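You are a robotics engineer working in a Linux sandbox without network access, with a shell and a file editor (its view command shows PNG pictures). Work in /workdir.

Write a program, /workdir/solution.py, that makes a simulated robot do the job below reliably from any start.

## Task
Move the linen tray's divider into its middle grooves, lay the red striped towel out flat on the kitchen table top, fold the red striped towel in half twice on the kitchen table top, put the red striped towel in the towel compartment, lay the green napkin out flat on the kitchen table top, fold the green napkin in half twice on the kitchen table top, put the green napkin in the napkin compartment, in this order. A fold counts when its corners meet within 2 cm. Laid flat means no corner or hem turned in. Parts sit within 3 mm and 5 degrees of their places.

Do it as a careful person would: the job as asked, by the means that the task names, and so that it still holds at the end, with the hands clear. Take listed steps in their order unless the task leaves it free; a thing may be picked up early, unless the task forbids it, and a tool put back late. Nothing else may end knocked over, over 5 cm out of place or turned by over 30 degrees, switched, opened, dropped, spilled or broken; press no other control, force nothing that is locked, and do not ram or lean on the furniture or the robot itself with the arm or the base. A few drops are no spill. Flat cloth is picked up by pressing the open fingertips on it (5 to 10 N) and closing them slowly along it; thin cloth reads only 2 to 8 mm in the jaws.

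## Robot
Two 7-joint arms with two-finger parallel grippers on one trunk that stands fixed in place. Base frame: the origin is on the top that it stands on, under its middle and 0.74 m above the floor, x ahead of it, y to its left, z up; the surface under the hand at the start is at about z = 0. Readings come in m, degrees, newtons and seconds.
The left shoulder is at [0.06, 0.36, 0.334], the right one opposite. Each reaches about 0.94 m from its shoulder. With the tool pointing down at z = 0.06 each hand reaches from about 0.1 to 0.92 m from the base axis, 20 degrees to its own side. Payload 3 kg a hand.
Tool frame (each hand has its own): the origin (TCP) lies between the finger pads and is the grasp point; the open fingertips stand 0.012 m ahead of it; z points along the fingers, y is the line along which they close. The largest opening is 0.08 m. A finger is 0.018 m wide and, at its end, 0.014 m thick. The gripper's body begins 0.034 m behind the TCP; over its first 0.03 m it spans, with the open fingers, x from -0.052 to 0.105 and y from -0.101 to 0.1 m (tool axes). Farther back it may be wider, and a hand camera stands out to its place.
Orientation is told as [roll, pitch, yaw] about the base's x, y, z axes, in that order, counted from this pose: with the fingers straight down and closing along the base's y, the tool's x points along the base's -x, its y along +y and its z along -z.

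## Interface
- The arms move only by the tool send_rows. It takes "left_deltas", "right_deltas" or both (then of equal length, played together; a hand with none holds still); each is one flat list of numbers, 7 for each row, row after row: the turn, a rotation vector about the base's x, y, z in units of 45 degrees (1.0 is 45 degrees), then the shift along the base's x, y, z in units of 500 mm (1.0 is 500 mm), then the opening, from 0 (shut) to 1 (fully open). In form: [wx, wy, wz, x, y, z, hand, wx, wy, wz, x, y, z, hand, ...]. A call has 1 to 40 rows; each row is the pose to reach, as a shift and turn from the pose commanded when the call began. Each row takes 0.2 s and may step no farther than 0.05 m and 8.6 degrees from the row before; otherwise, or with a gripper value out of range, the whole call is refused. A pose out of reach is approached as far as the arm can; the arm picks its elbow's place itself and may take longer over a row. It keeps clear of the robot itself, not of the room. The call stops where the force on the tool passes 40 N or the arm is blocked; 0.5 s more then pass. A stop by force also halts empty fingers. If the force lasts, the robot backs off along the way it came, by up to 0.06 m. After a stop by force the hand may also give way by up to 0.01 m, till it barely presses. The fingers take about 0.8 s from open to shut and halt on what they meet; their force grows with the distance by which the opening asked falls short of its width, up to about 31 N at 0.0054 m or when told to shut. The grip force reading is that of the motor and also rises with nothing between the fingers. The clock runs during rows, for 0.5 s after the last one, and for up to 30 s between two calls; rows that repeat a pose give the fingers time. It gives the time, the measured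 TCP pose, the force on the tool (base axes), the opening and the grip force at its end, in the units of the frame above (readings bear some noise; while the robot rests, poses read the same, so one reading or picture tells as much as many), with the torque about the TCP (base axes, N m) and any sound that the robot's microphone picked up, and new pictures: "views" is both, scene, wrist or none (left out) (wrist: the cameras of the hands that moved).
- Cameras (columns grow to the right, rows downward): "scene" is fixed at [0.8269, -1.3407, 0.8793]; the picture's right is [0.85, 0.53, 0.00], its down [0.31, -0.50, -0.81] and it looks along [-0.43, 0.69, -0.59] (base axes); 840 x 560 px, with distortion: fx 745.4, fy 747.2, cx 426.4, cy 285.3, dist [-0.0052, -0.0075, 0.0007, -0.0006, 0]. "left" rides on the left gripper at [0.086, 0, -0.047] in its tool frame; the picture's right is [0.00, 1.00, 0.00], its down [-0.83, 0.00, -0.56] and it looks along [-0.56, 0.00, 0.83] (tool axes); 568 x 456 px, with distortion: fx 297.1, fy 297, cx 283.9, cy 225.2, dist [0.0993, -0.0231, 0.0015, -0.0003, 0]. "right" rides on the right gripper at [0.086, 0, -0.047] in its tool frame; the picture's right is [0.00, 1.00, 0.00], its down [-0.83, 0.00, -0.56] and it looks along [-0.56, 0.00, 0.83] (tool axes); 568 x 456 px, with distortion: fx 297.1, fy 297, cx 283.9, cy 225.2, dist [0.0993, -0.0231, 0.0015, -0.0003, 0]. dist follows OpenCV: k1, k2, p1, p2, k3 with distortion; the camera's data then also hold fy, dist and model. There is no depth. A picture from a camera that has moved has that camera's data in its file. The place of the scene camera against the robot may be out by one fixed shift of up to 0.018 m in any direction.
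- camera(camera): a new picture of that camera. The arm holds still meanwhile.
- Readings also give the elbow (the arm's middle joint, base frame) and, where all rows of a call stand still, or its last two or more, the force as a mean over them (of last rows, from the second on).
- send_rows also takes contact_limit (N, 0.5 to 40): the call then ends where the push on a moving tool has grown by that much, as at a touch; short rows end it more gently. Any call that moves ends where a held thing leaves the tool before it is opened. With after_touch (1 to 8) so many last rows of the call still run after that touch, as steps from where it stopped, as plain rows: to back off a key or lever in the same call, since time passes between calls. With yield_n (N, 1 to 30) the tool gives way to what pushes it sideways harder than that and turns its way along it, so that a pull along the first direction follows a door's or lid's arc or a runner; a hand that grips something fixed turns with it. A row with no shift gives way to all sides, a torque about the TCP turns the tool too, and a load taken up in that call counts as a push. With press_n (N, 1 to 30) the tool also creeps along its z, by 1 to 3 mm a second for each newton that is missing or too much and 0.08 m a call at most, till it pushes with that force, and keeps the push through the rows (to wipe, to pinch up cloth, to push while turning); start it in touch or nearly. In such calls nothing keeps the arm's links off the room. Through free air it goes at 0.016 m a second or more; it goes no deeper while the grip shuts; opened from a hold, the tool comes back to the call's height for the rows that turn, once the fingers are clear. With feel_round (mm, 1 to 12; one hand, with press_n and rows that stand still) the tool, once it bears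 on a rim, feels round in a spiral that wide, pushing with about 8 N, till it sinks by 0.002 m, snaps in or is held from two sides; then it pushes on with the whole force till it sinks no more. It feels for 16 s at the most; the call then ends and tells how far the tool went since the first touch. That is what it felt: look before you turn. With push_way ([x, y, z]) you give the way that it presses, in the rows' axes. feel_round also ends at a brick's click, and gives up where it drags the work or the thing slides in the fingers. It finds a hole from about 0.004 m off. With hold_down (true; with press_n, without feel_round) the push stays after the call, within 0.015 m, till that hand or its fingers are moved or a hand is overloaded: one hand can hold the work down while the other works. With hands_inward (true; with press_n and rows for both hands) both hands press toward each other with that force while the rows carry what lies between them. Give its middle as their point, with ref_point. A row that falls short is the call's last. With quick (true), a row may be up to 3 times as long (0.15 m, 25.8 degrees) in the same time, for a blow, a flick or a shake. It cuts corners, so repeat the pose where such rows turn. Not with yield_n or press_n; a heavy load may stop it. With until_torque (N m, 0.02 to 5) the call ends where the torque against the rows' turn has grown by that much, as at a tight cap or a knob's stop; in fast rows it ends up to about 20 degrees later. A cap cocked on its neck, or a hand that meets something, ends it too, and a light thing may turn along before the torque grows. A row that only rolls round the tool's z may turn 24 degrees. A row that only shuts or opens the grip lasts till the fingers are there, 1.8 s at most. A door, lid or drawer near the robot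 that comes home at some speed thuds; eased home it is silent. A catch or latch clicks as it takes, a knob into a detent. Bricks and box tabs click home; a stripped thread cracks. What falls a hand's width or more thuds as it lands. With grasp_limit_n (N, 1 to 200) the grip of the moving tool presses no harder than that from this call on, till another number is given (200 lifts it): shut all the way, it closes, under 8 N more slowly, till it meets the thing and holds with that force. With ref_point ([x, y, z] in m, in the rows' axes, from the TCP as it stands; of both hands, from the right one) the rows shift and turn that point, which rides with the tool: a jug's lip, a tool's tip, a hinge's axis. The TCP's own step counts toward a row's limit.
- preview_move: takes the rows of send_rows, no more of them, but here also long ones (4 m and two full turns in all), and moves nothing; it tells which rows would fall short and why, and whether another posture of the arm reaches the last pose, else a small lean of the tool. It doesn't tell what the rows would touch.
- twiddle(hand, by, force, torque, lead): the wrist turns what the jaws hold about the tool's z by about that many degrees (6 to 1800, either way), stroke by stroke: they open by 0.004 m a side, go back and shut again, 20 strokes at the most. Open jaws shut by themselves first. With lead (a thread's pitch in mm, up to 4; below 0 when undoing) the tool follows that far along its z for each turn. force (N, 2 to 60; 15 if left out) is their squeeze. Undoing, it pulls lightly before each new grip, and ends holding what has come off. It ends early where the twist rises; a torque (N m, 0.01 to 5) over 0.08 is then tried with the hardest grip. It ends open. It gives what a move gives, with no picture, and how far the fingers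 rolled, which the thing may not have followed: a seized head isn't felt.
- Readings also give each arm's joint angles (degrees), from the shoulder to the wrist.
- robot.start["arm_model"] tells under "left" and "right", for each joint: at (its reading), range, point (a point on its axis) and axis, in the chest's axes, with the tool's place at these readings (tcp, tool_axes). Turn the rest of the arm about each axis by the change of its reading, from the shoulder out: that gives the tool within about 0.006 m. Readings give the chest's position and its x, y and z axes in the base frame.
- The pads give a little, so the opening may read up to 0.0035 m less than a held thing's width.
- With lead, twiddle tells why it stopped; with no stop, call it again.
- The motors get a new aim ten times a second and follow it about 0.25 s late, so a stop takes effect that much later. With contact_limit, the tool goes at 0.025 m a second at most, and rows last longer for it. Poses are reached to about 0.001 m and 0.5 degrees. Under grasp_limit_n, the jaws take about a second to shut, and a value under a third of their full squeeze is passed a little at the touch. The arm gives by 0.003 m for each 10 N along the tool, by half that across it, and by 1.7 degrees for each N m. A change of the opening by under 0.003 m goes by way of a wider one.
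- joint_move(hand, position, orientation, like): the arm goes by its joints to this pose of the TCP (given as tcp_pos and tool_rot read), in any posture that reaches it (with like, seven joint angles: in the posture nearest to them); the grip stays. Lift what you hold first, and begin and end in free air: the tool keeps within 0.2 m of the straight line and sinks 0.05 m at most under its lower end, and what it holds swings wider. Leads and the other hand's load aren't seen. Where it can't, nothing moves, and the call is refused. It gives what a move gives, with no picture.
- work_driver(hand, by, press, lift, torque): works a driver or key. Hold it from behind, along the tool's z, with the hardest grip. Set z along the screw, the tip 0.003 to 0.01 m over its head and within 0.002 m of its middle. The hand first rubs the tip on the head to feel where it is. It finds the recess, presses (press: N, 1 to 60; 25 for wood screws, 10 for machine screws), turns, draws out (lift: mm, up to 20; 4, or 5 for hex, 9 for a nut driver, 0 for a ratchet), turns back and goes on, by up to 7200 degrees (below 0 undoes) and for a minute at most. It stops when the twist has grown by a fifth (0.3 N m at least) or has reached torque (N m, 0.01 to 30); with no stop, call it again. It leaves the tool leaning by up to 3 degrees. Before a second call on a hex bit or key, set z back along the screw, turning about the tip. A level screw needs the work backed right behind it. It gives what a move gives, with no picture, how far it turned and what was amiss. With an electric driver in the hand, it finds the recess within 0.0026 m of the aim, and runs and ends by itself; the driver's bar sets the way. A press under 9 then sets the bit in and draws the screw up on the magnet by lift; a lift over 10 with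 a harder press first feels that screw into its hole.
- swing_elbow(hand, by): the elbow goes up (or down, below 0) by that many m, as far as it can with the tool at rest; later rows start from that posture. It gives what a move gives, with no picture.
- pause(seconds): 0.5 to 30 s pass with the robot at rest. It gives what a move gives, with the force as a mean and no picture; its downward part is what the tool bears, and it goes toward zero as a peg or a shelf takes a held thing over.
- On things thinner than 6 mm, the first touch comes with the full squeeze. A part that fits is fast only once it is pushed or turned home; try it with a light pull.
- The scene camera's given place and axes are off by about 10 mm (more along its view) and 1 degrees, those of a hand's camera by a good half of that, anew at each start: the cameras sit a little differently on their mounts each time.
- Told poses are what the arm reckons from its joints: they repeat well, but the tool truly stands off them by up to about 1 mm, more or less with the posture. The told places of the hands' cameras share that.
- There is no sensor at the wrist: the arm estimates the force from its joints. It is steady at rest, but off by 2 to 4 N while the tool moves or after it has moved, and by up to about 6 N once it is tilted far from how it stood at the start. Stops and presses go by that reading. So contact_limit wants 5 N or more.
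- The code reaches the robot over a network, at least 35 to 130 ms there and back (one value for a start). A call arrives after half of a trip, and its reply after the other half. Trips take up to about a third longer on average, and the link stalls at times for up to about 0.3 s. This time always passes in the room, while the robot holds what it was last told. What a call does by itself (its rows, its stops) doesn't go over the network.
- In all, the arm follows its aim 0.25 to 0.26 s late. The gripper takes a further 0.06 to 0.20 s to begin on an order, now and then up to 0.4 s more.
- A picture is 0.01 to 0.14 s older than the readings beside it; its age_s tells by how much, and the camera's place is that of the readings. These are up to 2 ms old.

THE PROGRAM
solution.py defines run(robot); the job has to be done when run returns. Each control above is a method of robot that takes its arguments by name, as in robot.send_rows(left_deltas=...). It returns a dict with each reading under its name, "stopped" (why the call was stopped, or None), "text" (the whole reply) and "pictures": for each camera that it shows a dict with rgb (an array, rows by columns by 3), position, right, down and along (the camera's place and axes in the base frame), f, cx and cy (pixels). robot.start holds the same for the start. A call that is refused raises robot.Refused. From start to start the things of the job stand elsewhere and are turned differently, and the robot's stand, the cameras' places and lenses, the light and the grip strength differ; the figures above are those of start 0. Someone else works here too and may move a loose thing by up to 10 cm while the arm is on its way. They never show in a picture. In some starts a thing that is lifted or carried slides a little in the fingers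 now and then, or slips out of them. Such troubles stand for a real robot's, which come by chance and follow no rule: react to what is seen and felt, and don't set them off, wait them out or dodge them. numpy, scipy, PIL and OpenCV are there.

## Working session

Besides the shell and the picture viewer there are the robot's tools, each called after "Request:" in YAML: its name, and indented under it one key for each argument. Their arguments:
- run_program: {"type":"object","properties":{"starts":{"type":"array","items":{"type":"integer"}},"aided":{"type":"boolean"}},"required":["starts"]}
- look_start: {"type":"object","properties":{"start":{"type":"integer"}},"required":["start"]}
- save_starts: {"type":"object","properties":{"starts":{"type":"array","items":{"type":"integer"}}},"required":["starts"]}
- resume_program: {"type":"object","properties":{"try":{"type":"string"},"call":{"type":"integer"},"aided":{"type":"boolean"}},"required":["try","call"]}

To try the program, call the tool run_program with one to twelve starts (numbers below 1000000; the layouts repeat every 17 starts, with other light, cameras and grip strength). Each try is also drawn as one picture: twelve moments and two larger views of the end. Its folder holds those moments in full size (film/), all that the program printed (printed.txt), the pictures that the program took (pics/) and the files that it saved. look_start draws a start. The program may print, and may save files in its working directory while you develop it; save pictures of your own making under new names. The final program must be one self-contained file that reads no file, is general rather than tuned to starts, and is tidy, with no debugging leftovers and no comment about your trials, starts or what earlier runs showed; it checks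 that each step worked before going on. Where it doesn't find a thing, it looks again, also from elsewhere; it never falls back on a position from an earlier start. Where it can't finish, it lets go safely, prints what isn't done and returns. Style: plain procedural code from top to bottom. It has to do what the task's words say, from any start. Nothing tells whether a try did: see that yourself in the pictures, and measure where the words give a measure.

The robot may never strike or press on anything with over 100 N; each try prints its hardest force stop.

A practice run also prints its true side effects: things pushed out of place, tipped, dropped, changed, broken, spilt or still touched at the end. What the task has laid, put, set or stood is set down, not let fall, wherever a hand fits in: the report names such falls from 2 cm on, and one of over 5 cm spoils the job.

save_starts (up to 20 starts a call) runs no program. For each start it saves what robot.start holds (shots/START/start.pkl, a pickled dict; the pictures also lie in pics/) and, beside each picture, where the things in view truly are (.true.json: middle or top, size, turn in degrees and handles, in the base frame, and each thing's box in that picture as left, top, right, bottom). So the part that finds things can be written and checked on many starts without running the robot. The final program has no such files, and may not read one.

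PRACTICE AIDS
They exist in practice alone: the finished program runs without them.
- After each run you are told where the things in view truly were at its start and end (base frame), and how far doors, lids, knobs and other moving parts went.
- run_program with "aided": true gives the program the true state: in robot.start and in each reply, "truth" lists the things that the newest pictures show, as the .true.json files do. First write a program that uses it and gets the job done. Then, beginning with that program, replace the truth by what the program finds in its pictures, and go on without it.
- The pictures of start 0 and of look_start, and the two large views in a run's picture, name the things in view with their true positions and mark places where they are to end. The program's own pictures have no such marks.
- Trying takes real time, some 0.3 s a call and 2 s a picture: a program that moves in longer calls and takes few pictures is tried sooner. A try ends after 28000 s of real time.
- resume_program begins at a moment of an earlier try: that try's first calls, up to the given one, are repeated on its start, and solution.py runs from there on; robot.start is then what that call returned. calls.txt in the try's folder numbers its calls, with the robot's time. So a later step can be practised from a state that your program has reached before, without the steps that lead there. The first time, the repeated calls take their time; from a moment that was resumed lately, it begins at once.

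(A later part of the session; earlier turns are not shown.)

```bash
cd /workdir/dev; python s.py 16 0,4,8 | cut -c1-220
```

```text
== 0 lane: 0,cloth: towel,two: [0.05,8,6],open: 0.02,low: 0.02,plow: [0.04,0,0]
  30s[N 0.27] e0.5 R22 hang.547 e0.9 L27 T.458 next0.8 R25 T.424 T.436 hung 
  139s[N 0.37] e0.1 L25 hang.484 e3.4 * R43 T.471 next3.1 RX133 * T.343 hung 
  256s[N 0.87] hem2.3far R25 L25 T.406 OUT 
  294s[N 0.8] SLID 
  310s[N 1.0] LENIENT 0 * R25 L25 FOLD FOLD 
  353s[1 0.5] R25 * L46 TWO R24 TWO RX149 TWO FOLD FOLD 
  411s[N 0.28] LENIENT 2 seat:yes R54 * L46 PLOW CARRY PUT STOWED 
  476s[N 0.24] e0.3 Rmiss 
  496s[N 0.26] e2.0 * R19 hang.378 e2.4 L25 T.336 next3.2 R21 TB ^^^^^^^^^^^^^^^^^^^^^^ SystemError: dev clock cap 
== 4 lane: 4,cloth: towel,two: [0.05,16,6],open: 0.02,low: 0.032,plow: [0.04,7,0]
  28s[N 0.27] e0.4 R2 (row 3 (right hand): LEFT TOOL; the command) !row 3 (right hand): LEFT TOOL; the comma! 
  66s[N 0.29] e0.4 R23 hang.461 e0.1 L27 hang.462 e1.7 R23 T.385 next0.9 R27 T.403 hung 
  205s[N 0.72] hem2.1far (40N) (40N) (40N) R23 L27 T.388 OUT 
  247s[N 0.88] SLID 
  263s[0 1.0] R27 L27 FOLD FOLD 
  302s[1 0.5] R51 L47 TWO FOLD FOLD 
  333s[2 0.27] e0.3 * R66 * hang.234 e2.6 L23 hang.453 e1.2 R27 T.438 nextinf !no second corner of the towel could be taken! 
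  468s[N 0.26] e0.4 * L31 hang.353 e1.5 R23 hang.561 e1.1 * L23 T.487 TB ^^^^^^^^^^^^^^^^^^^^^^ SystemError: dev clock cap 
== 8 lane: 8,cloth: towel,two: [0.06,10,7],open: 0.05,low: 0.02,plow: [0.04,0,0]
  28s[N 0.32] e0.4 R32 hang.469 e2.0 (40N) L35 T.414 T.432 next3.0 R24 T.359 hung 
  143s[N 0.86] hem2.3far R24 L24 T.409 OUT 
  184s[N 0.83] SLID 
  199s[0 1.0] R24 L24 FOLD FOLD 
  235s[1 0.51] R35 L42 TWO FOLD FOLD 
  268s[2 0.27] seat:yes * R42 * L46 PLOW CARRY PUT STOWED 
  336s[N 0.19] e0.4 R21 hang.365 e2.2 L21 T.402 next1.1 R21 T.292 hung UNFLIP [-75.3,45.6,11.1,139.1,-46.2,68. 
  444s[N 0.71] hem3.3far R21 L21 T.277 OUT 
  482s[N 0.9] LENIENT 0 SLID 
  498s[0 1.0] R21 L21 FOLD FOLD 
  536s[1 0.5] R38 L24 TWO FOLD FOLD
```

View /workdir/runs/016_start8/film.png

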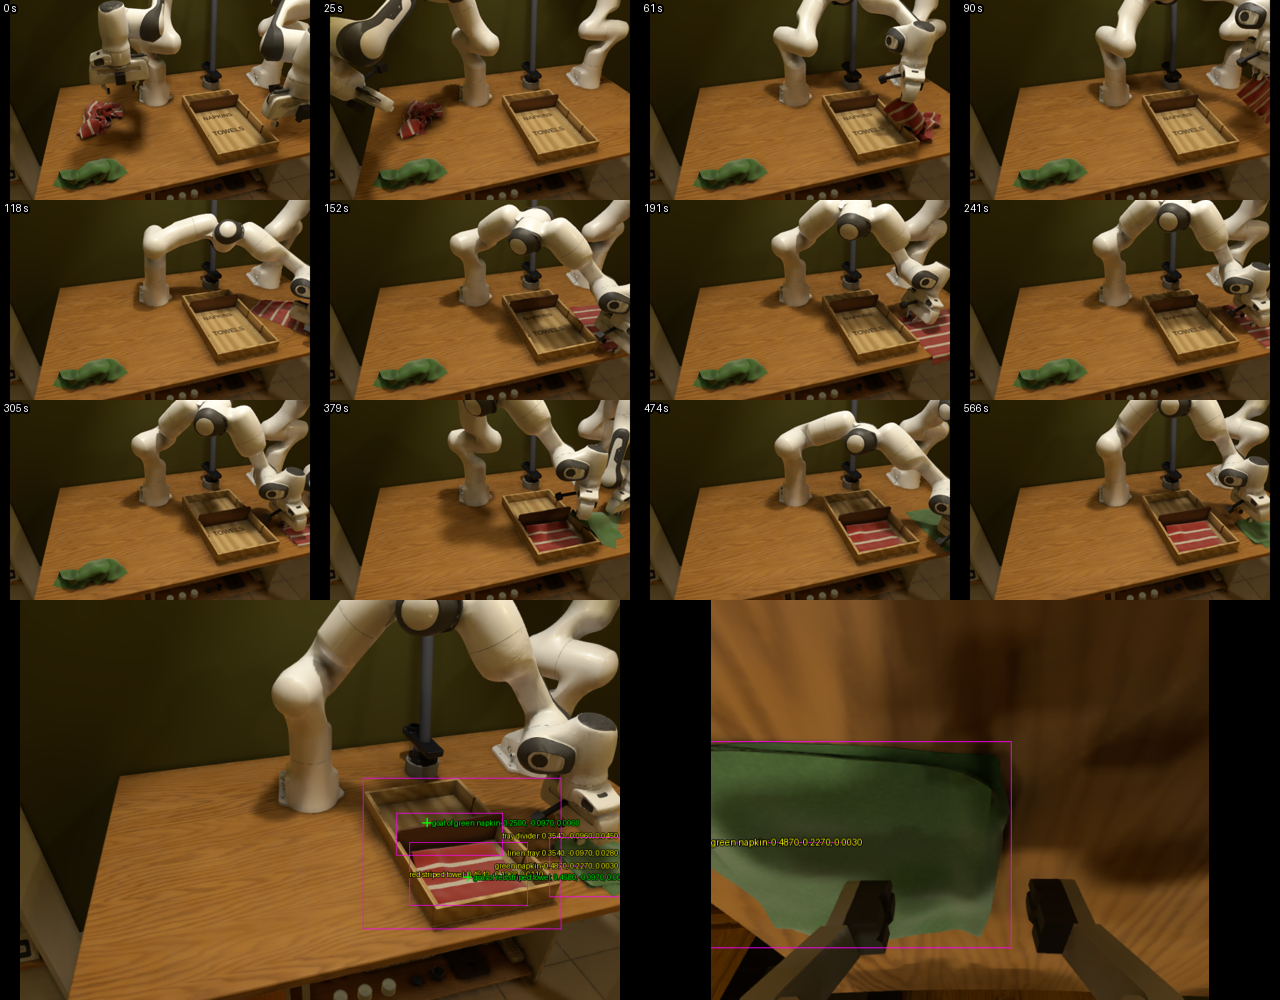

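```bash
cd /workdir/dev; python s.py 16 1,2,3,5,6,7,9,10,11 | cut -c1-200; ls ../runs/016_start8
```

```text
== 1 lane: 1,cloth: napkin,two: [0.05,8,6],open: 0.02,low: 0.02,plow: [0.03,0,-6]
  26s[N 0.18] e0.2 Rmiss 
  45s[N 0.2] e0.5 R25 hang.368 e0.4 L23 T.373 next3.2 R23 T.255 T.262 hung UNFLIP [-117.6,-35.2,105.2,89.7,24.9,114 
  170s[N 0.76] hem4.0far R21 L25 T.222 OUT 
  210s[N 0.66] SLID UNFLIP [131.0,-3.3,-111.5,9.5,-15.6,11 
  233s[N 0.77] hem6.5far R23 L28 T.228 OUT 
  270s[N 0.77] heminf e0.7 R23 hang.372 e1.5 * L21 T.388 next2.6 * R23 T.265 hung 
  386s[N 0.63] hem3.3far R21 L25 T.237 OUT 
  430s[N 0.71] heminf e0.6 R21 hang.393 e0.4 L16 T.437 next2.6 R28 T.284 hung
== 2 lane: 2,cloth: towel,two: [0.06,10,7],open: 0.05,low: 0.02,plow: [0.04,0,-12]
  23s[N 0.27] e0.6 R29 hang.381 e3.1 LX115 hang.490 e2.1 R18 T.511 next2.3 R25 T.387 hung 
  168s[N 0.84] hem2.0far R25 L25 T.405 OUT 
  204s[N 0.84] SLID 
  220s[0 1.0] R25 L25 FOLD FOLD 
  259s[1 0.51] R25 L25 TWO * R43 TWO FOLD FOLD 
  309s[2 0.26] seat:yes R47 * L22 PLOW !a pinch missed! 
  361s[2 0.26] * R65 * L22 PLOW !a pinch missed! 
  401s[N 0.26] LENIENT 2 R43 L25 PLOW !a pinch missed! 
  430s[N 0.26] e0.7 * R36 hang.211 e0.3 Lmiss e7.1 Lmiss e7.2 * L65 hang.314 e0.8 R25 hang.541 e0.8 TB ^^^^^^^^^^^^^^^^^^^^^^ SystemError: dev clock cap 
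== 3 lane: 3,cloth: napkin,two: [0.06,10,7],open: 0.05,low: 0.02,plow: [0.04,0,0]
  26s[N 0.21] e0.4 * * R17 hang.479 e1.6 L22 T.446 next2.4 R22 T.235 T.238 hung UNFLIP [-82.5,35.3,114.5,14.5,-36.8,61. 
  151s[N 0.67] hem3.2far R22 L28 T.206 OUT 
  186s[N 0.7] hem4.3near * * L28 R25 T.208 hung 
  240s[N 0.77] hem2.5far R2 LX118 T.241 OUT 
  281s[N 0.75] heminf e0.3 R22 hang.395 e1.4 * L31 T.365 next3.0 R22 T.240 hung 
  387s[N 0.65] hem2.8far R22 L2 T.294 OUT 
  426s[N 0.8] SLID 
  440s[0 0.95] (row 26 (left hand): BLOCKED a) !row 26 (left hand): BLOCKED! ++++++++
  541s[0 0.95] (row 26 (left hand): BLOCKED a) !row 26 (left hand): BLOCKED!
== 5 lane: 5,cloth: napkin,two: [0.05,16,6],open: 0.02,low: 0.032,plow: [0.04,0,-12]
  26s[N 0.2] e0.2 R21 hang.364 e0.4 L18 T.359 nextinf !no second corner of the napkin could be taken! 
  112s[N 0.27] e1.0 R21 hang.344 e0.3 L21 hang.319 e0.3 R23 hang.406 e0.2 L21 T.350 next3.9 R21 T.245 hung 
  289s[N 0.52] e0.5 R21 hang.403 e0.7 * L31 T.378 next1.7 * R23 T.277 hung UNFLIP [-115.4,-4.8,99.4,89.4,29.2,116. 
  411s[N 0.31] e1.9 L23 hang.399 (reach:row 5 (row 5: meet the other arm; short by 0.0) (reach:row 1 (row 1: meet the other arm; short by 0.0) !out of reach! 
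  468s[N 0.2] e0.5 R21 hang.365 e0.8 (40N) (40N) Lmiss e1.5 L23 T.354 next2.7 R23 T.265 TB ^^^^^^^^^^^^^^^^^^^^^^ SystemError: dev clock cap 
== 6 lane: 6,cloth: towel,two: [0.05,8,6],open: 0.02,low: 0.02,plow: [0.03,0,-6]
  27s[N 0.3] e1.0 (40N) R25 hang.479 e3.1 * L39 T.458 next2.1 R25 T.359 hung 
  142s[N 0.72] hem3.4far R39 L28 T.330 OUT 
  178s[N 0.66] heminf e1.3 L34 hang.454 e1.2 * R28 hang.418 e3.5 L59 T.406 next2.4 * R25 T.351 hung UNFLIP [-119.6,-32.5,109.0,89.5,22.6,113 
  336s[N 0.7] heminf e0.4 L34 hang.452 e0.4 R2 hang.520 e0.3 L28 T.453 next1.8 * R25 T.399 hung 
  475s[N 0.54] e0.4 R2 hang.467 e1.6 L31 hang.464 e5.0 * R28 T.446 TB ^^^^^^^^^^^^^^^^^^^^^^ SystemError: dev clock cap 
== 7 lane: 7,cloth: napkin,two: [0.05,8,6],open: 0.02,low: 0.02,plow: [0.04,0,0]
  24s[N 0.17] e0.6 R21 hang.413 e0.7 L17 T.411 next0.2 R19 T.301 hung UNFLIP [-75.9,44.2,11.3,139.1,-45.0,67. 
  125s[0 0.99] (row 24 (left hand): BLOCKED a) !row 24 (left hand): BLOCKED! +++++++++++++++++++++
  378s[0 0.99] R21 L21 FOLD FOLD 
  412s[1 0.5] (40N) (40N) (40N) R21 L17 TWO (reach:row 1 (row 1: meet the other arm; short by 0.0) (reach:row 1 (row 1: meet the other arm; short by 0.0) (reach:row 3 (row 3: meet the other arm; short
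  460s[N 0.47] e0.6 L25 hang.296 e0.4 * R21 hang.361 e0.3 L19 T.314 next3.8 R19 T.228 hung TB ^^^^^^^^^^^^^^^^^^^^^^ SystemError: dev clock cap 
== 9 lane: 9,cloth: napkin,two: [0.06,10,7],open: 0.05,low: 0.02,plow: [0.04,0,-12]
  25s[N 0.18] e0.7 R19 hang.369 e0.5 L22 T.385 next2.8 * R22 T.29 hung UNFLIP [-78.1,4.1,111.6,139.4,-41.4,64. 
  135s[N 0.76] hem1.7far * R22 L22 T.282 OUT 
  179s[N 0.76] SLID UNFLIP [-82.0,35.1,114.3,14.1,-36.7,61. 
  204s[N 0.91] hem4.6far * R19 L22 T.275 OUT 
  247s[N 0.8] SLID 
  264s[N 0.99] hem4.4far * R22 L96 * T.278 OUT 
  303s[N 0.77] SLID 
  319s[N 0.98] LENIENT 0 (row 25 (left hand): BLOCKED a) !row 25 (left hand): BLOCKED! 
  329s[N 0.98] hem4.6far RX108 * L19 T.280 T.289 OUT 
  377s[N 0.82] SLID 
  392s[N 0.98] LENIENT 0 (row 25 (left hand): BLOCKED a) !row 25 (left hand): BLOCKED! 
  404s[N 0.98] hem4.3far R89 L22 * T.332 !the cloth slipped out! 
  445s[N 0.19] e0.6 * R24 hang.433 e0.4 L26 T.359 next4.0 R29 T.218 hung
== 10 lane: 10,cloth: towel,two: [0.05,16,6],open: 0.02,low: 0.032,plow: [0.04,0,-12]
  26s[N 0.3] e0.7 (40N) (40N) (40N) Rmiss 
  46s[N 0.35] e0.8 (40N) (40N) (40N) R22 hang.513 e0.5 * L32 T.407 next0.6 R26 T.424 hung UNFLIP [-76.9,43.6,11.8,139.4,-44.1,66. 
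  162s[N 0.49] e0.3 L22 hang.512 e1.3 R28 T.403 nextinf !no second corner of the towel could be taken! 
  251s[N 0.24] e0.6 * * R32 hang.453 e0.9 L32 hang.442 e0.6 R18 T.353 next2.4 * R24 T.439 hung 
  408s[N 0.55] e0.3 L2 hang.503 e2.2 R56 * T.478 next2.6 R24 T.372 T.376 hung 
  514s[N 0.89] hem2.3far R26 L28 T.402 OUT
== 11 lane: 11,cloth: napkin,two: [0.05,16,6],open: 0.02,low: 0.032,plow: [0.04,7,0]
  26s[N 0.18] e0.2 R17 hang.458 e0.8 L2 T.423 next0.9 R2 T.277 hung UNFLIP [-81.0,36.4,113.6,14.0,-38.0,62. 
  128s[N 0.86] hem2.3far R2 L2 T.290 OUT 
  163s[N 0.83] SLID 
  178s[N 0.98] hem5.0far R2 L2 T.271 OUT 
  214s[N 0.84] SLID 
  228s[N 0.98] hem4.6far R2 L2 T.280 OUT 
  261s[N 0.84] SLID 
  277s[N 0.98] LENIENT 0 (row 26 (left hand): BLOCKED a) !row 26 (left hand): BLOCKED! 
  290s[N 0.98] hem5.9far R2 L2 T.266 OUT 
  325s[N 0.84] SLID 
  342s[N 0.98] LENIENT 0 R2 L2 FOLD FOLD 
  377s[1 0.49] (row 4 (left hand): the force on the tool passed its limit at ) (40N) (40N) R2 Lmiss TWO (reach:row 1 (row 1: meet the other arm; short by 0.0) (reach:row 1 (row 1: meet the other arm; 
  413s[N 0.48] e0.4 L2 hang.308 e1.2 RX112 hang.418 e0.2 L2 T.462 next2.4 R27 T.274 hung
calls.txt
film
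film.png
log.txt
pics
printed.txt
s001_left_cal.pkl
s002_right_cal.pkl
s003_left_cal.pkl
s004_right_cal.pkl
s005_left_cal.pkl
s006_right_cal.pkl
s007_right_edge.pkl
s008_left_tray.pkl
s009_right_find.pkl
s010_right_find.pkl
s011_right_hover.pkl
s012_left_rough.pkl
s013_left_trail.pkl
s014_left_hover.pkl
s015_right_diag.pkl
s016_right_hover.pkl
s017_right_hung.pkl
s018_left_find.pkl
s019_right_hover.pkl
s020_left_hover.pkl
s021_right_out.pkl
s022_right_edge.pkl
s023_left_find.pkl
s024_right_hover.pkl
s025_left_hover.pkl
s026_left_find.pkl
s027_right_hover.pkl
s028_left_hover.pkl
s029_left_hung.pkl
s030_left_laid.pkl
s031_left_find.pkl
s032_right_hover.pkl
s033_left_hover.pkl
s034_right_two.pkl
s035_left_hung.pkl
s036_left_laid.pkl
s037_left_find.pkl
s038_left_tray.pkl
s039_left_div.pkl
s040_left_tray.pkl
s041_left_tray.pkl
s042_right_hover.pkl
s043_left_hover.pkl
s044_left_plow.pkl
s045_left_carry.pkl
s046_left_put.pkl
s047_left_tray.pkl
s048_right_find.pkl
s049_right_hover.pkl
s050_left_rough.pkl
s051_left_trail.pkl
s052_left_hover.pkl
s053_right_diag.pkl
s054_right_hover.pkl
s055_right_hung.pkl
s056_left_find.pkl
s057_right_hover.pkl
s058_left_hover.pkl
s059_right_out.pkl
s060_right_edge.pkl
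s061_left_find.pkl
s062_right_hover.pkl
s063_left_hover.pkl
s064_left_find.pkl
s065_right_hover.pkl
s066_left_hover.pkl
s067_left_hung.pkl
s068_left_laid.pkl
s069_left_find.pkl
s070_right_hover.pkl
s071_left_hover.pkl
s072_right_two.pkl
s073_left_hung.pkl
s074_left_laid.pkl
solution.py
```

```bash
cd /workdir/dev; python o.py B 5 380 $(for k in 1 3 5 9; do ls ../runs/016_start$k/s*_left_find.pkl | head -5; done)
```

```text
(no output)
```

View /workdir/tmp/m.jpg

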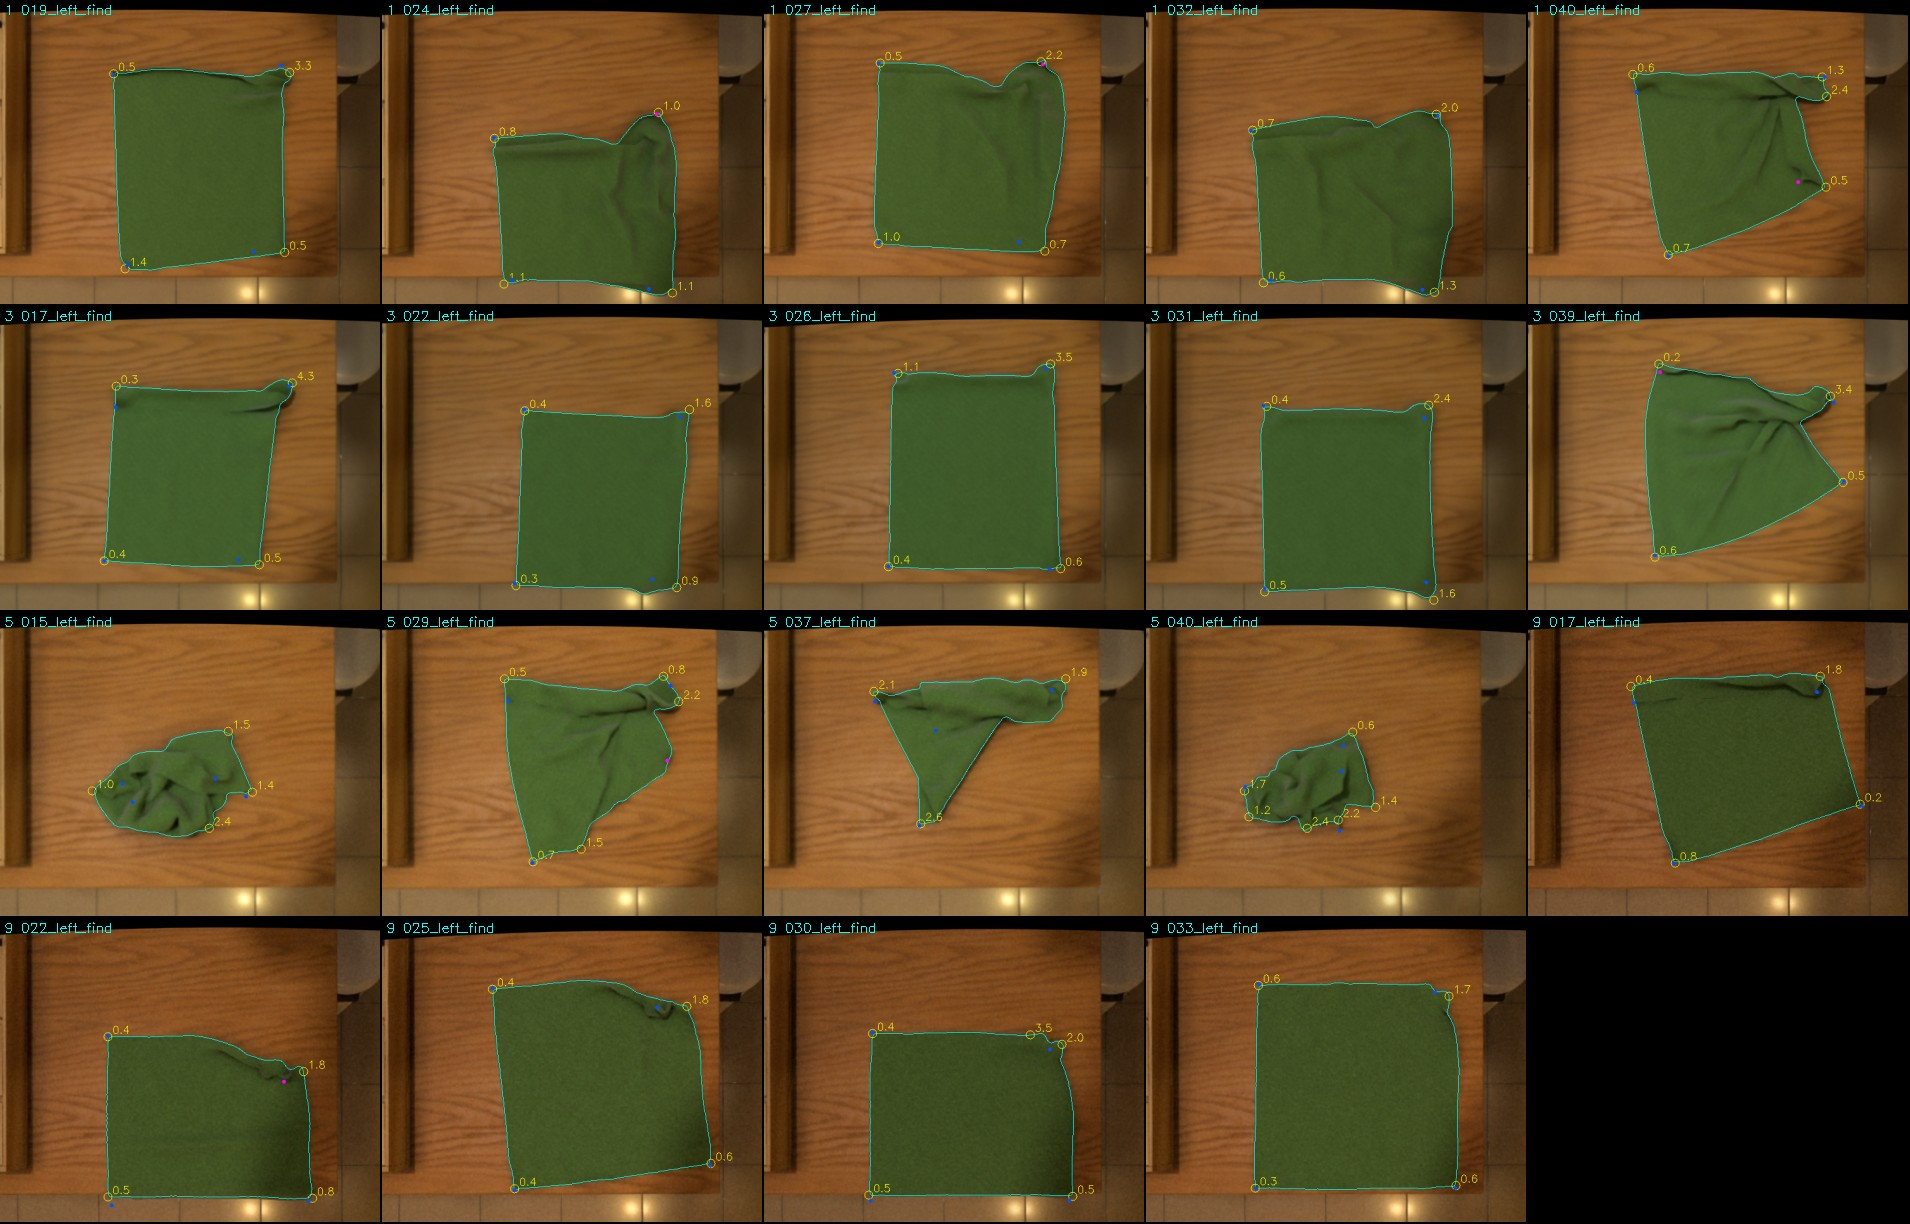

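```bash
cd /workdir/dev; python o.py raw 4 470 $(for k in 9 11 3 7; do ls ../runs/016_start$k/s01[0-9]_{left_trail,left_hover,right_diag,right_hung}.pkl | head -4; done)
```

```text
(no output)
```

View /workdir/tmp/m.jpg

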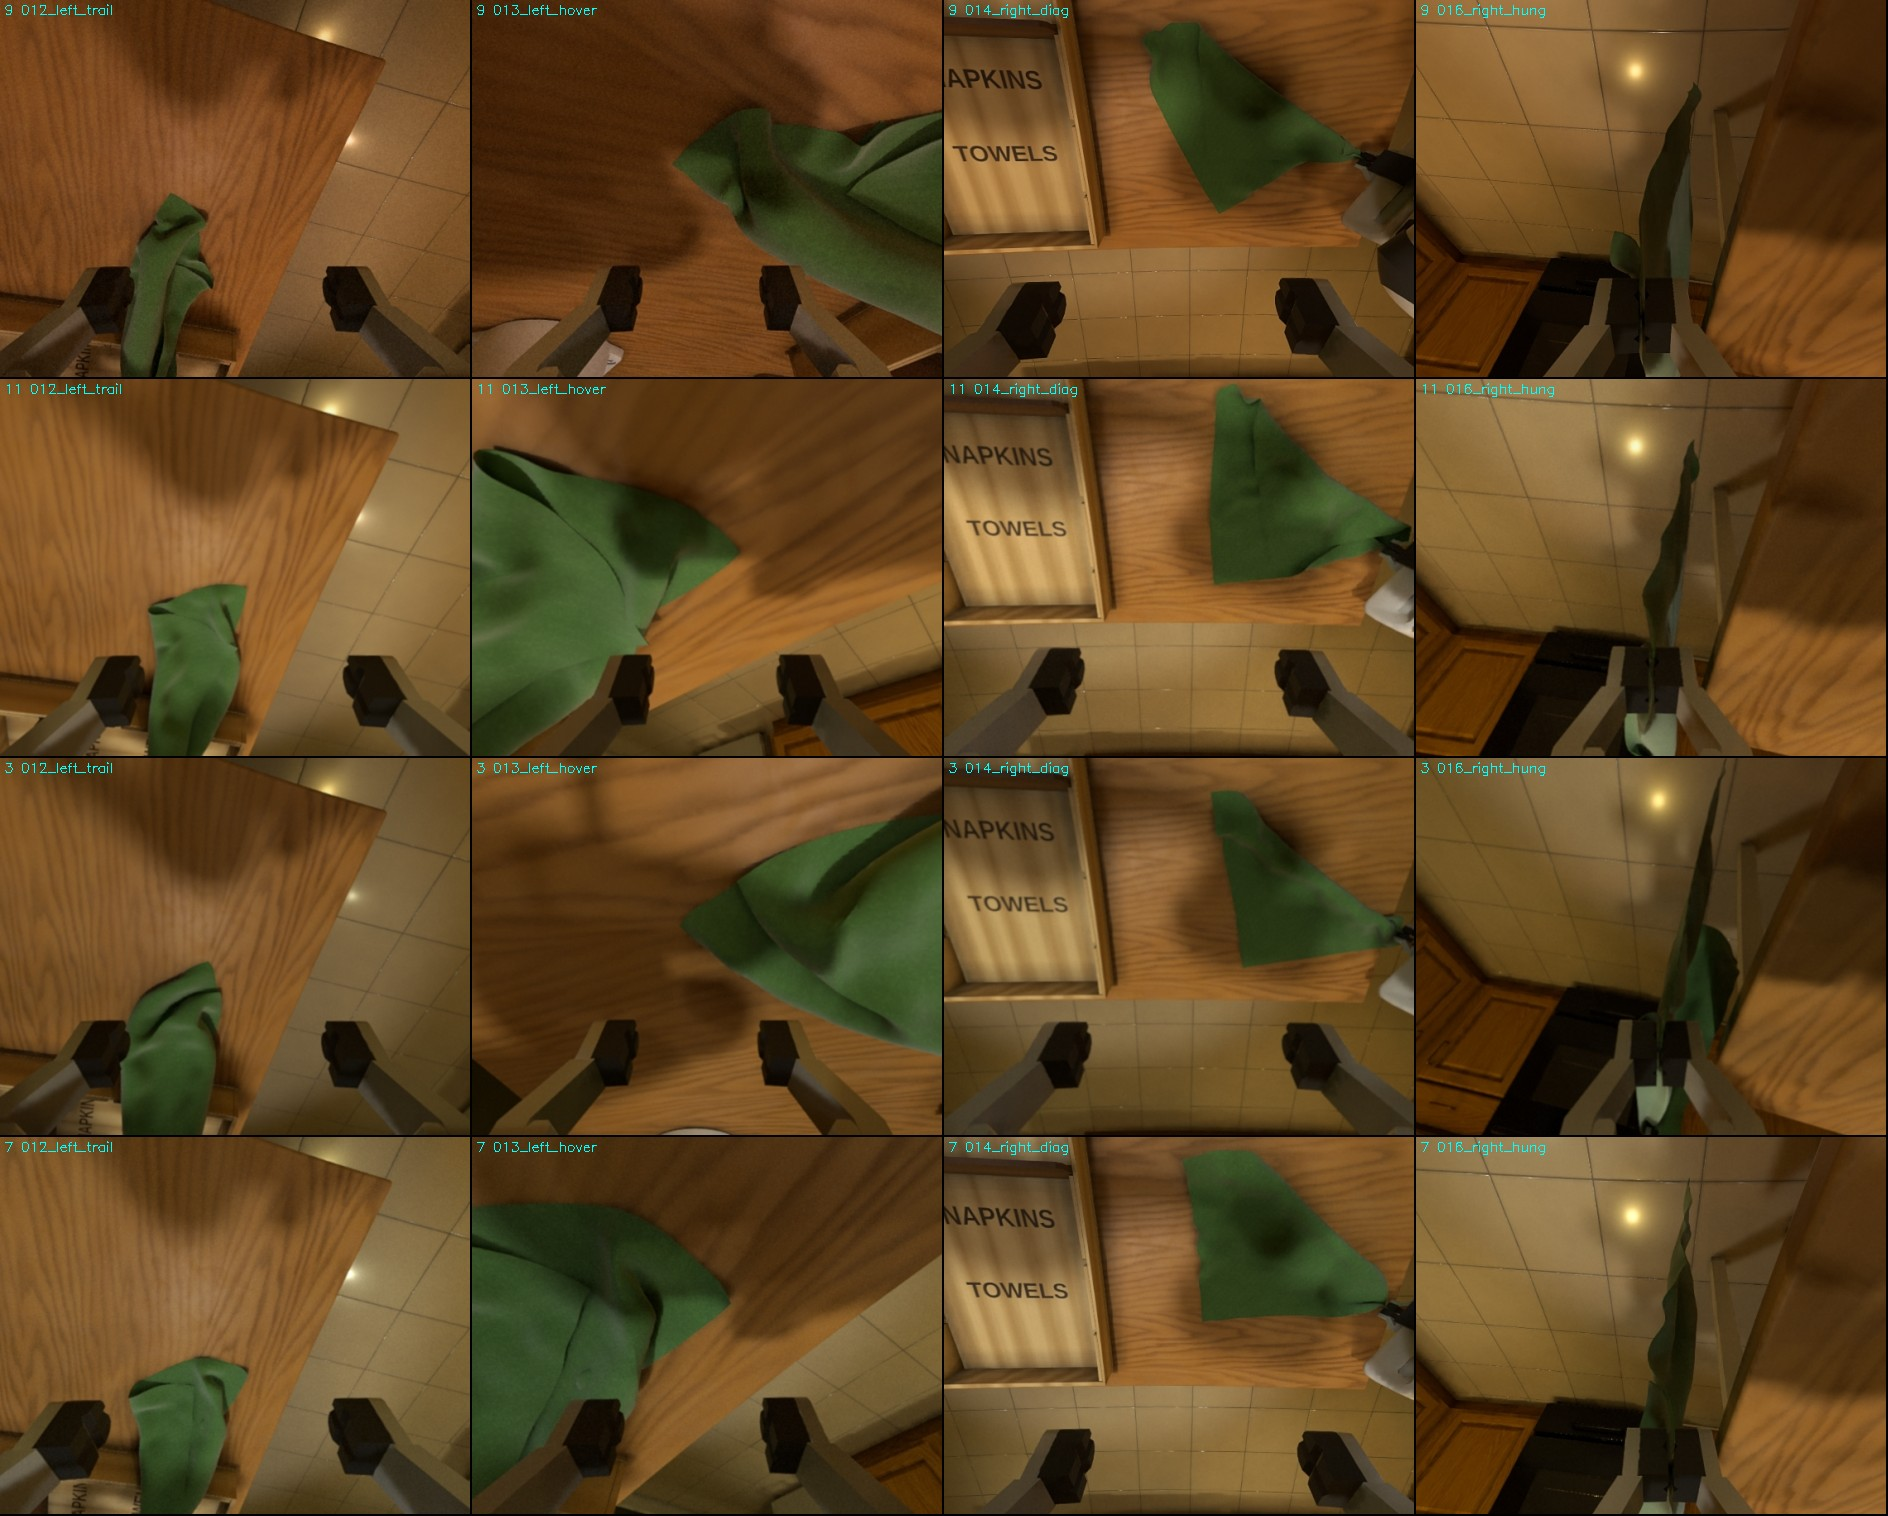

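```bash
cd /workdir/dev; cat z1.py; python z2.py 14,16; python z1.py $(ls ../runs/016_start11/s*_left_find.pkl | head -8) $(ls ../runs/016_start9/s*_left_find.pkl | head -8)
```

```text
from o import *
ims=[];labs=[]
for f in sys.argv[1:]:
    d=load(f); cloth='napkin' if truth('napkin')[0][:,1].max()>0.1 else 'towel'
    c=truth(cloth)[0]; p=c[np.argmin(c[:,0]-c[:,1])]
    x,y=np.meshgrid(np.arange(p[0]-0.04,p[0]+0.08,0.0004),np.arange(p[1]-0.08,p[1]+0.04,0.0004),indexing='ij')
    pts=np.stack([x,y,0*x+0.004],-1); uv=pixels(d['pic'],pts).astype(np.float32)
    rgb=cv2.remap(d['pic']['rgb'],uv,None,cv2.INTER_CUBIC).astype(float); rgb=np.clip(rgb*1.7,0,255).astype(np.uint8)
    cv2.circle(rgb,(200,100),3,(0,0,255),-1)
    ims.append(rgb); labs.append(lab(f)+' z%d'%(p[2]*1000))
sheet(ims,6,labs)
14 0 031t0.97:c1NR9z11,c3FL34z5 032t0.97:c1NR9z11,c3FL34z5 033t0.97:c1NR9z11,c3FL34z5 034t0.97:c1NR9z11,c3FL34z5 035t0.97:c1NR9z11,c3FL34z5 036t0.97:c1NR9z11,c3FL34z5 037t0.97:c1NR9z11,c3FL34z5 038t0.97:c1NR9z11,c3FL34z5 039t0.97:c1NR9z11,c3FL34z5 040t0.97:c1NR9z11,c3FL34z5 041t0.97:c1NR9z11,c3FL34z5 042t0.97:c1NR9z11,c3FL34z5 043t0.97:c1NR9z11,c3FL34z5 044t0.97:c1NR9z11,c3FL34z5 045t0.97:c1NR9z11,c3FL34z5 046t0.97:c1NR9z11,c3FL34z5 047t0.97:c1NR9z11,c3FL34z5 048t0.97:c1NR9z11,c3FL34z5 049t0.97:c1NR9z11,c3FL34z5 050t0.97:c1NR9z11,c3FL34z5 051t0.97:c1NR9z11,c3FL34z5 052t0.97:c1NR9z11,c3FL34z5 053t0.97:c1NR9z11,c3FL34z5 054t0.97:c1NR9z11,c3FL34z5 055t0.97:c1NR9z11,c3FL34z5 056t0.97:c1NR9z11,c3FL34z5 057t0.97:c1NR9z11,c3FL34z5 058t0.97:c1NR9z11,c3FL34z5 059t0.97:c1NR9z11,c3FL34z5 060t0.97:c1NR9z11,c3FL34z5
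14 1 028n0.99:c1FR15z16 029n0.99:c1FR15z16
14 2 020t0.93:c2NL57z7 028t1.0:
14 3 050n0.89:c1NL26z8,c2NR33z9,c3FR36z1
14 4 
14 5 020n0.88:c2NR90z2,c3NL54z2 028n1.0:c3NL30z14 032n0.98:c1FR9z2,c3NL19z16 033n0.98:c1FR9z2,c3NL19z16 034n0.98:c1FR9z2,c3NL19z16 035n0.98:c1FR9z2,c3NL19z16 036n0.98:c1FR9z2,c3NL19z16 037n0.98:c1FR9z2,c3NL19z16 038n0.98:c1FR9z2,c3NL19z16 039n0.98:c1FR9z2,c3NL19z16 040n0.98:c1FR9z2,c3NL19z16 041n0.98:c1FR9z2,c3NL19z16 042n0.98:c1FR9z2,c3NL19z16 043n0.98:c1FR9z2,c3NL19z16 044n0.98:c1FR9z2,c3NL19z16 045n0.98:c1FR9z2,c3NL19z16 046n0.98:c1FR9z2,c3NL19z16 047n0.98:c1FR9z2,c3NL19z16 048n0.98:c1FR9z2,c3NL19z16 049n0.98:c1FR9z2,c3NL19z16 050n0.98:c1FR9z2,c3NL19z16 051n0.98:c1FR9z2,c3NL19z16 052n0.98:c1FR9z2,c3NL19z16 053n0.98:c1FR9z2,c3NL19z16 054n0.98:c1FR9z2,c3NL19z16 055n0.98:c1FR9z2,c3NL19z16 056n0.98:c1FR9z2,c3NL19z16 057n0.98:c1FR9z2,c3NL19z16 058n0.98:c1FR9z2,c3NL19z16 059n0.98:c1FR9z2,c3NL19z16 060n0.98:c1FR9z2,c3NL19z16 061n0.98:c1FR9z2,c3NL19z16 062n0.98:c1FR9z2,c3NL19z16
14 6 026t0.88:c1NL76z3,c2NR68z9 029t0.88:c1NL78z3,c2NR75z7 037t1.0:
14 7 025n0.99:c3NL18z12 066t0.96:c3FL67z1
14 8 045t1.0:
14 9 
14 10 029t0.99: 064t0.94:c1NL14z21,c2NR83z5,c3FR64z1
14 11 025n0.97:c3NL31z2
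16 0 034t1.0:c3NR39z23
16 1 
16 2 028t1.0:c2NL13z25
16 3 047n0.95:c1FL23z12,c2FR18z1,c3NR19z21 048n0.95:c1FL23z12,c2FR18z1,c3NR19z21 049n0.95:c1FL23z12,c2FR18z1,c3NR19z21 050n0.95:c1FL23z12,c2FR18z1,c3NR19z21 051n0.95:c1FL23z12,c2FR18z1,c3NR19z21 052n0.95:c1FL23z12,c2FR18z1,c3NR19z21 053n0.95:c1FL23z12,c2FR18z1,c3NR19z21 054n0.95:c1FL23z12,c2FR18z1,c3NR19z21 055n0.95:c1FL23z12,c2FR18z1,c3NR19z21 056n0.95:c1FL23z12,c2FR18z1,c3NR19z21
16 4 033t1.0:
16 5 
16 6 
16 7 017n0.99: 018n0.99: 019n0.99: 020n0.99: 021n0.99: 022n0.99: 023n0.99: 024n0.99: 025n0.99: 026n0.99: 027n0.99: 028n0.99: 029n0.99: 030n0.99: 031n0.99: 032n0.99: 033n0.99: 034n0.99: 035n0.99: 036n0.99: 037n0.99: 038n0.99: 039n0.99:
16 8 026t1.0: 064n1.0:
16 9 025n0.91:c1NL90z10,c2FL11z1 033n0.99:c1NL43z1,c2FL11z1 041n0.98:c1NL40z1 042n0.98:c1NL40z1 050n0.98:c1NL40z1 051n0.98:c1NL40z1
16 10 045t0.89:c2NL84z8,c3FL52z6
16 11 025n0.98:c1FR9z11,c3NL21z10 033n0.98:c1FR10z12,c3NL18z6 041n0.98:c1FR17z14,c2FL9z1,c3NL20z6 042n0.98:c1FR17z14,c2FL9z1,c3NL20z6 050n0.98:c1FR14z13,c3NL17z6
```

View /workdir/tmp/m.jpg

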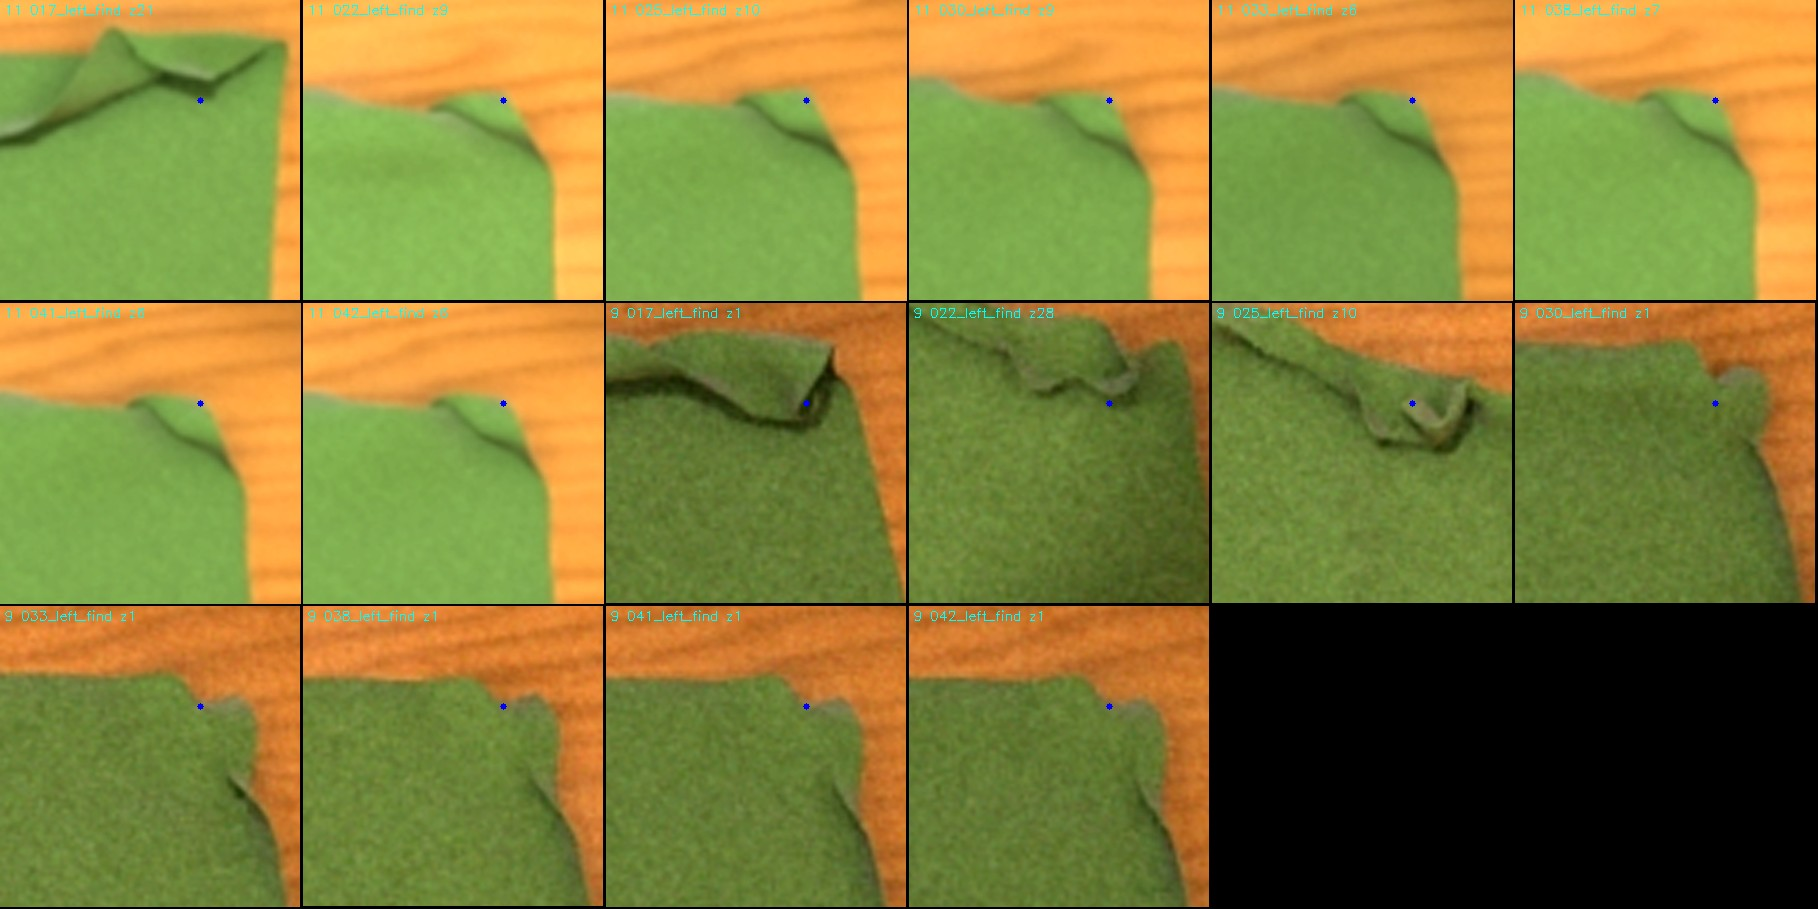

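```bash
cd /workdir/dev; python o.py B 5 380 $(ls ../runs/016_start0/s*_left_find.pkl | head -2; ls ../runs/016_start2/s*_left_find.pkl | head -1;ls ../runs/016_start4/s*_left_find.pkl | head -2; ls ../runs/016_start6/s*_left_find.pkl | head -4; ls ../runs/016_start8/s*_left_find.pkl | head -1; ls ../runs/016_start10/s*_left_find.pkl | head -4; for k in 0 2 4 6 8 10; do ls ../runs/014_start$k/s*_left_find.pkl | head -1; done)
```

```text
(no output)
```

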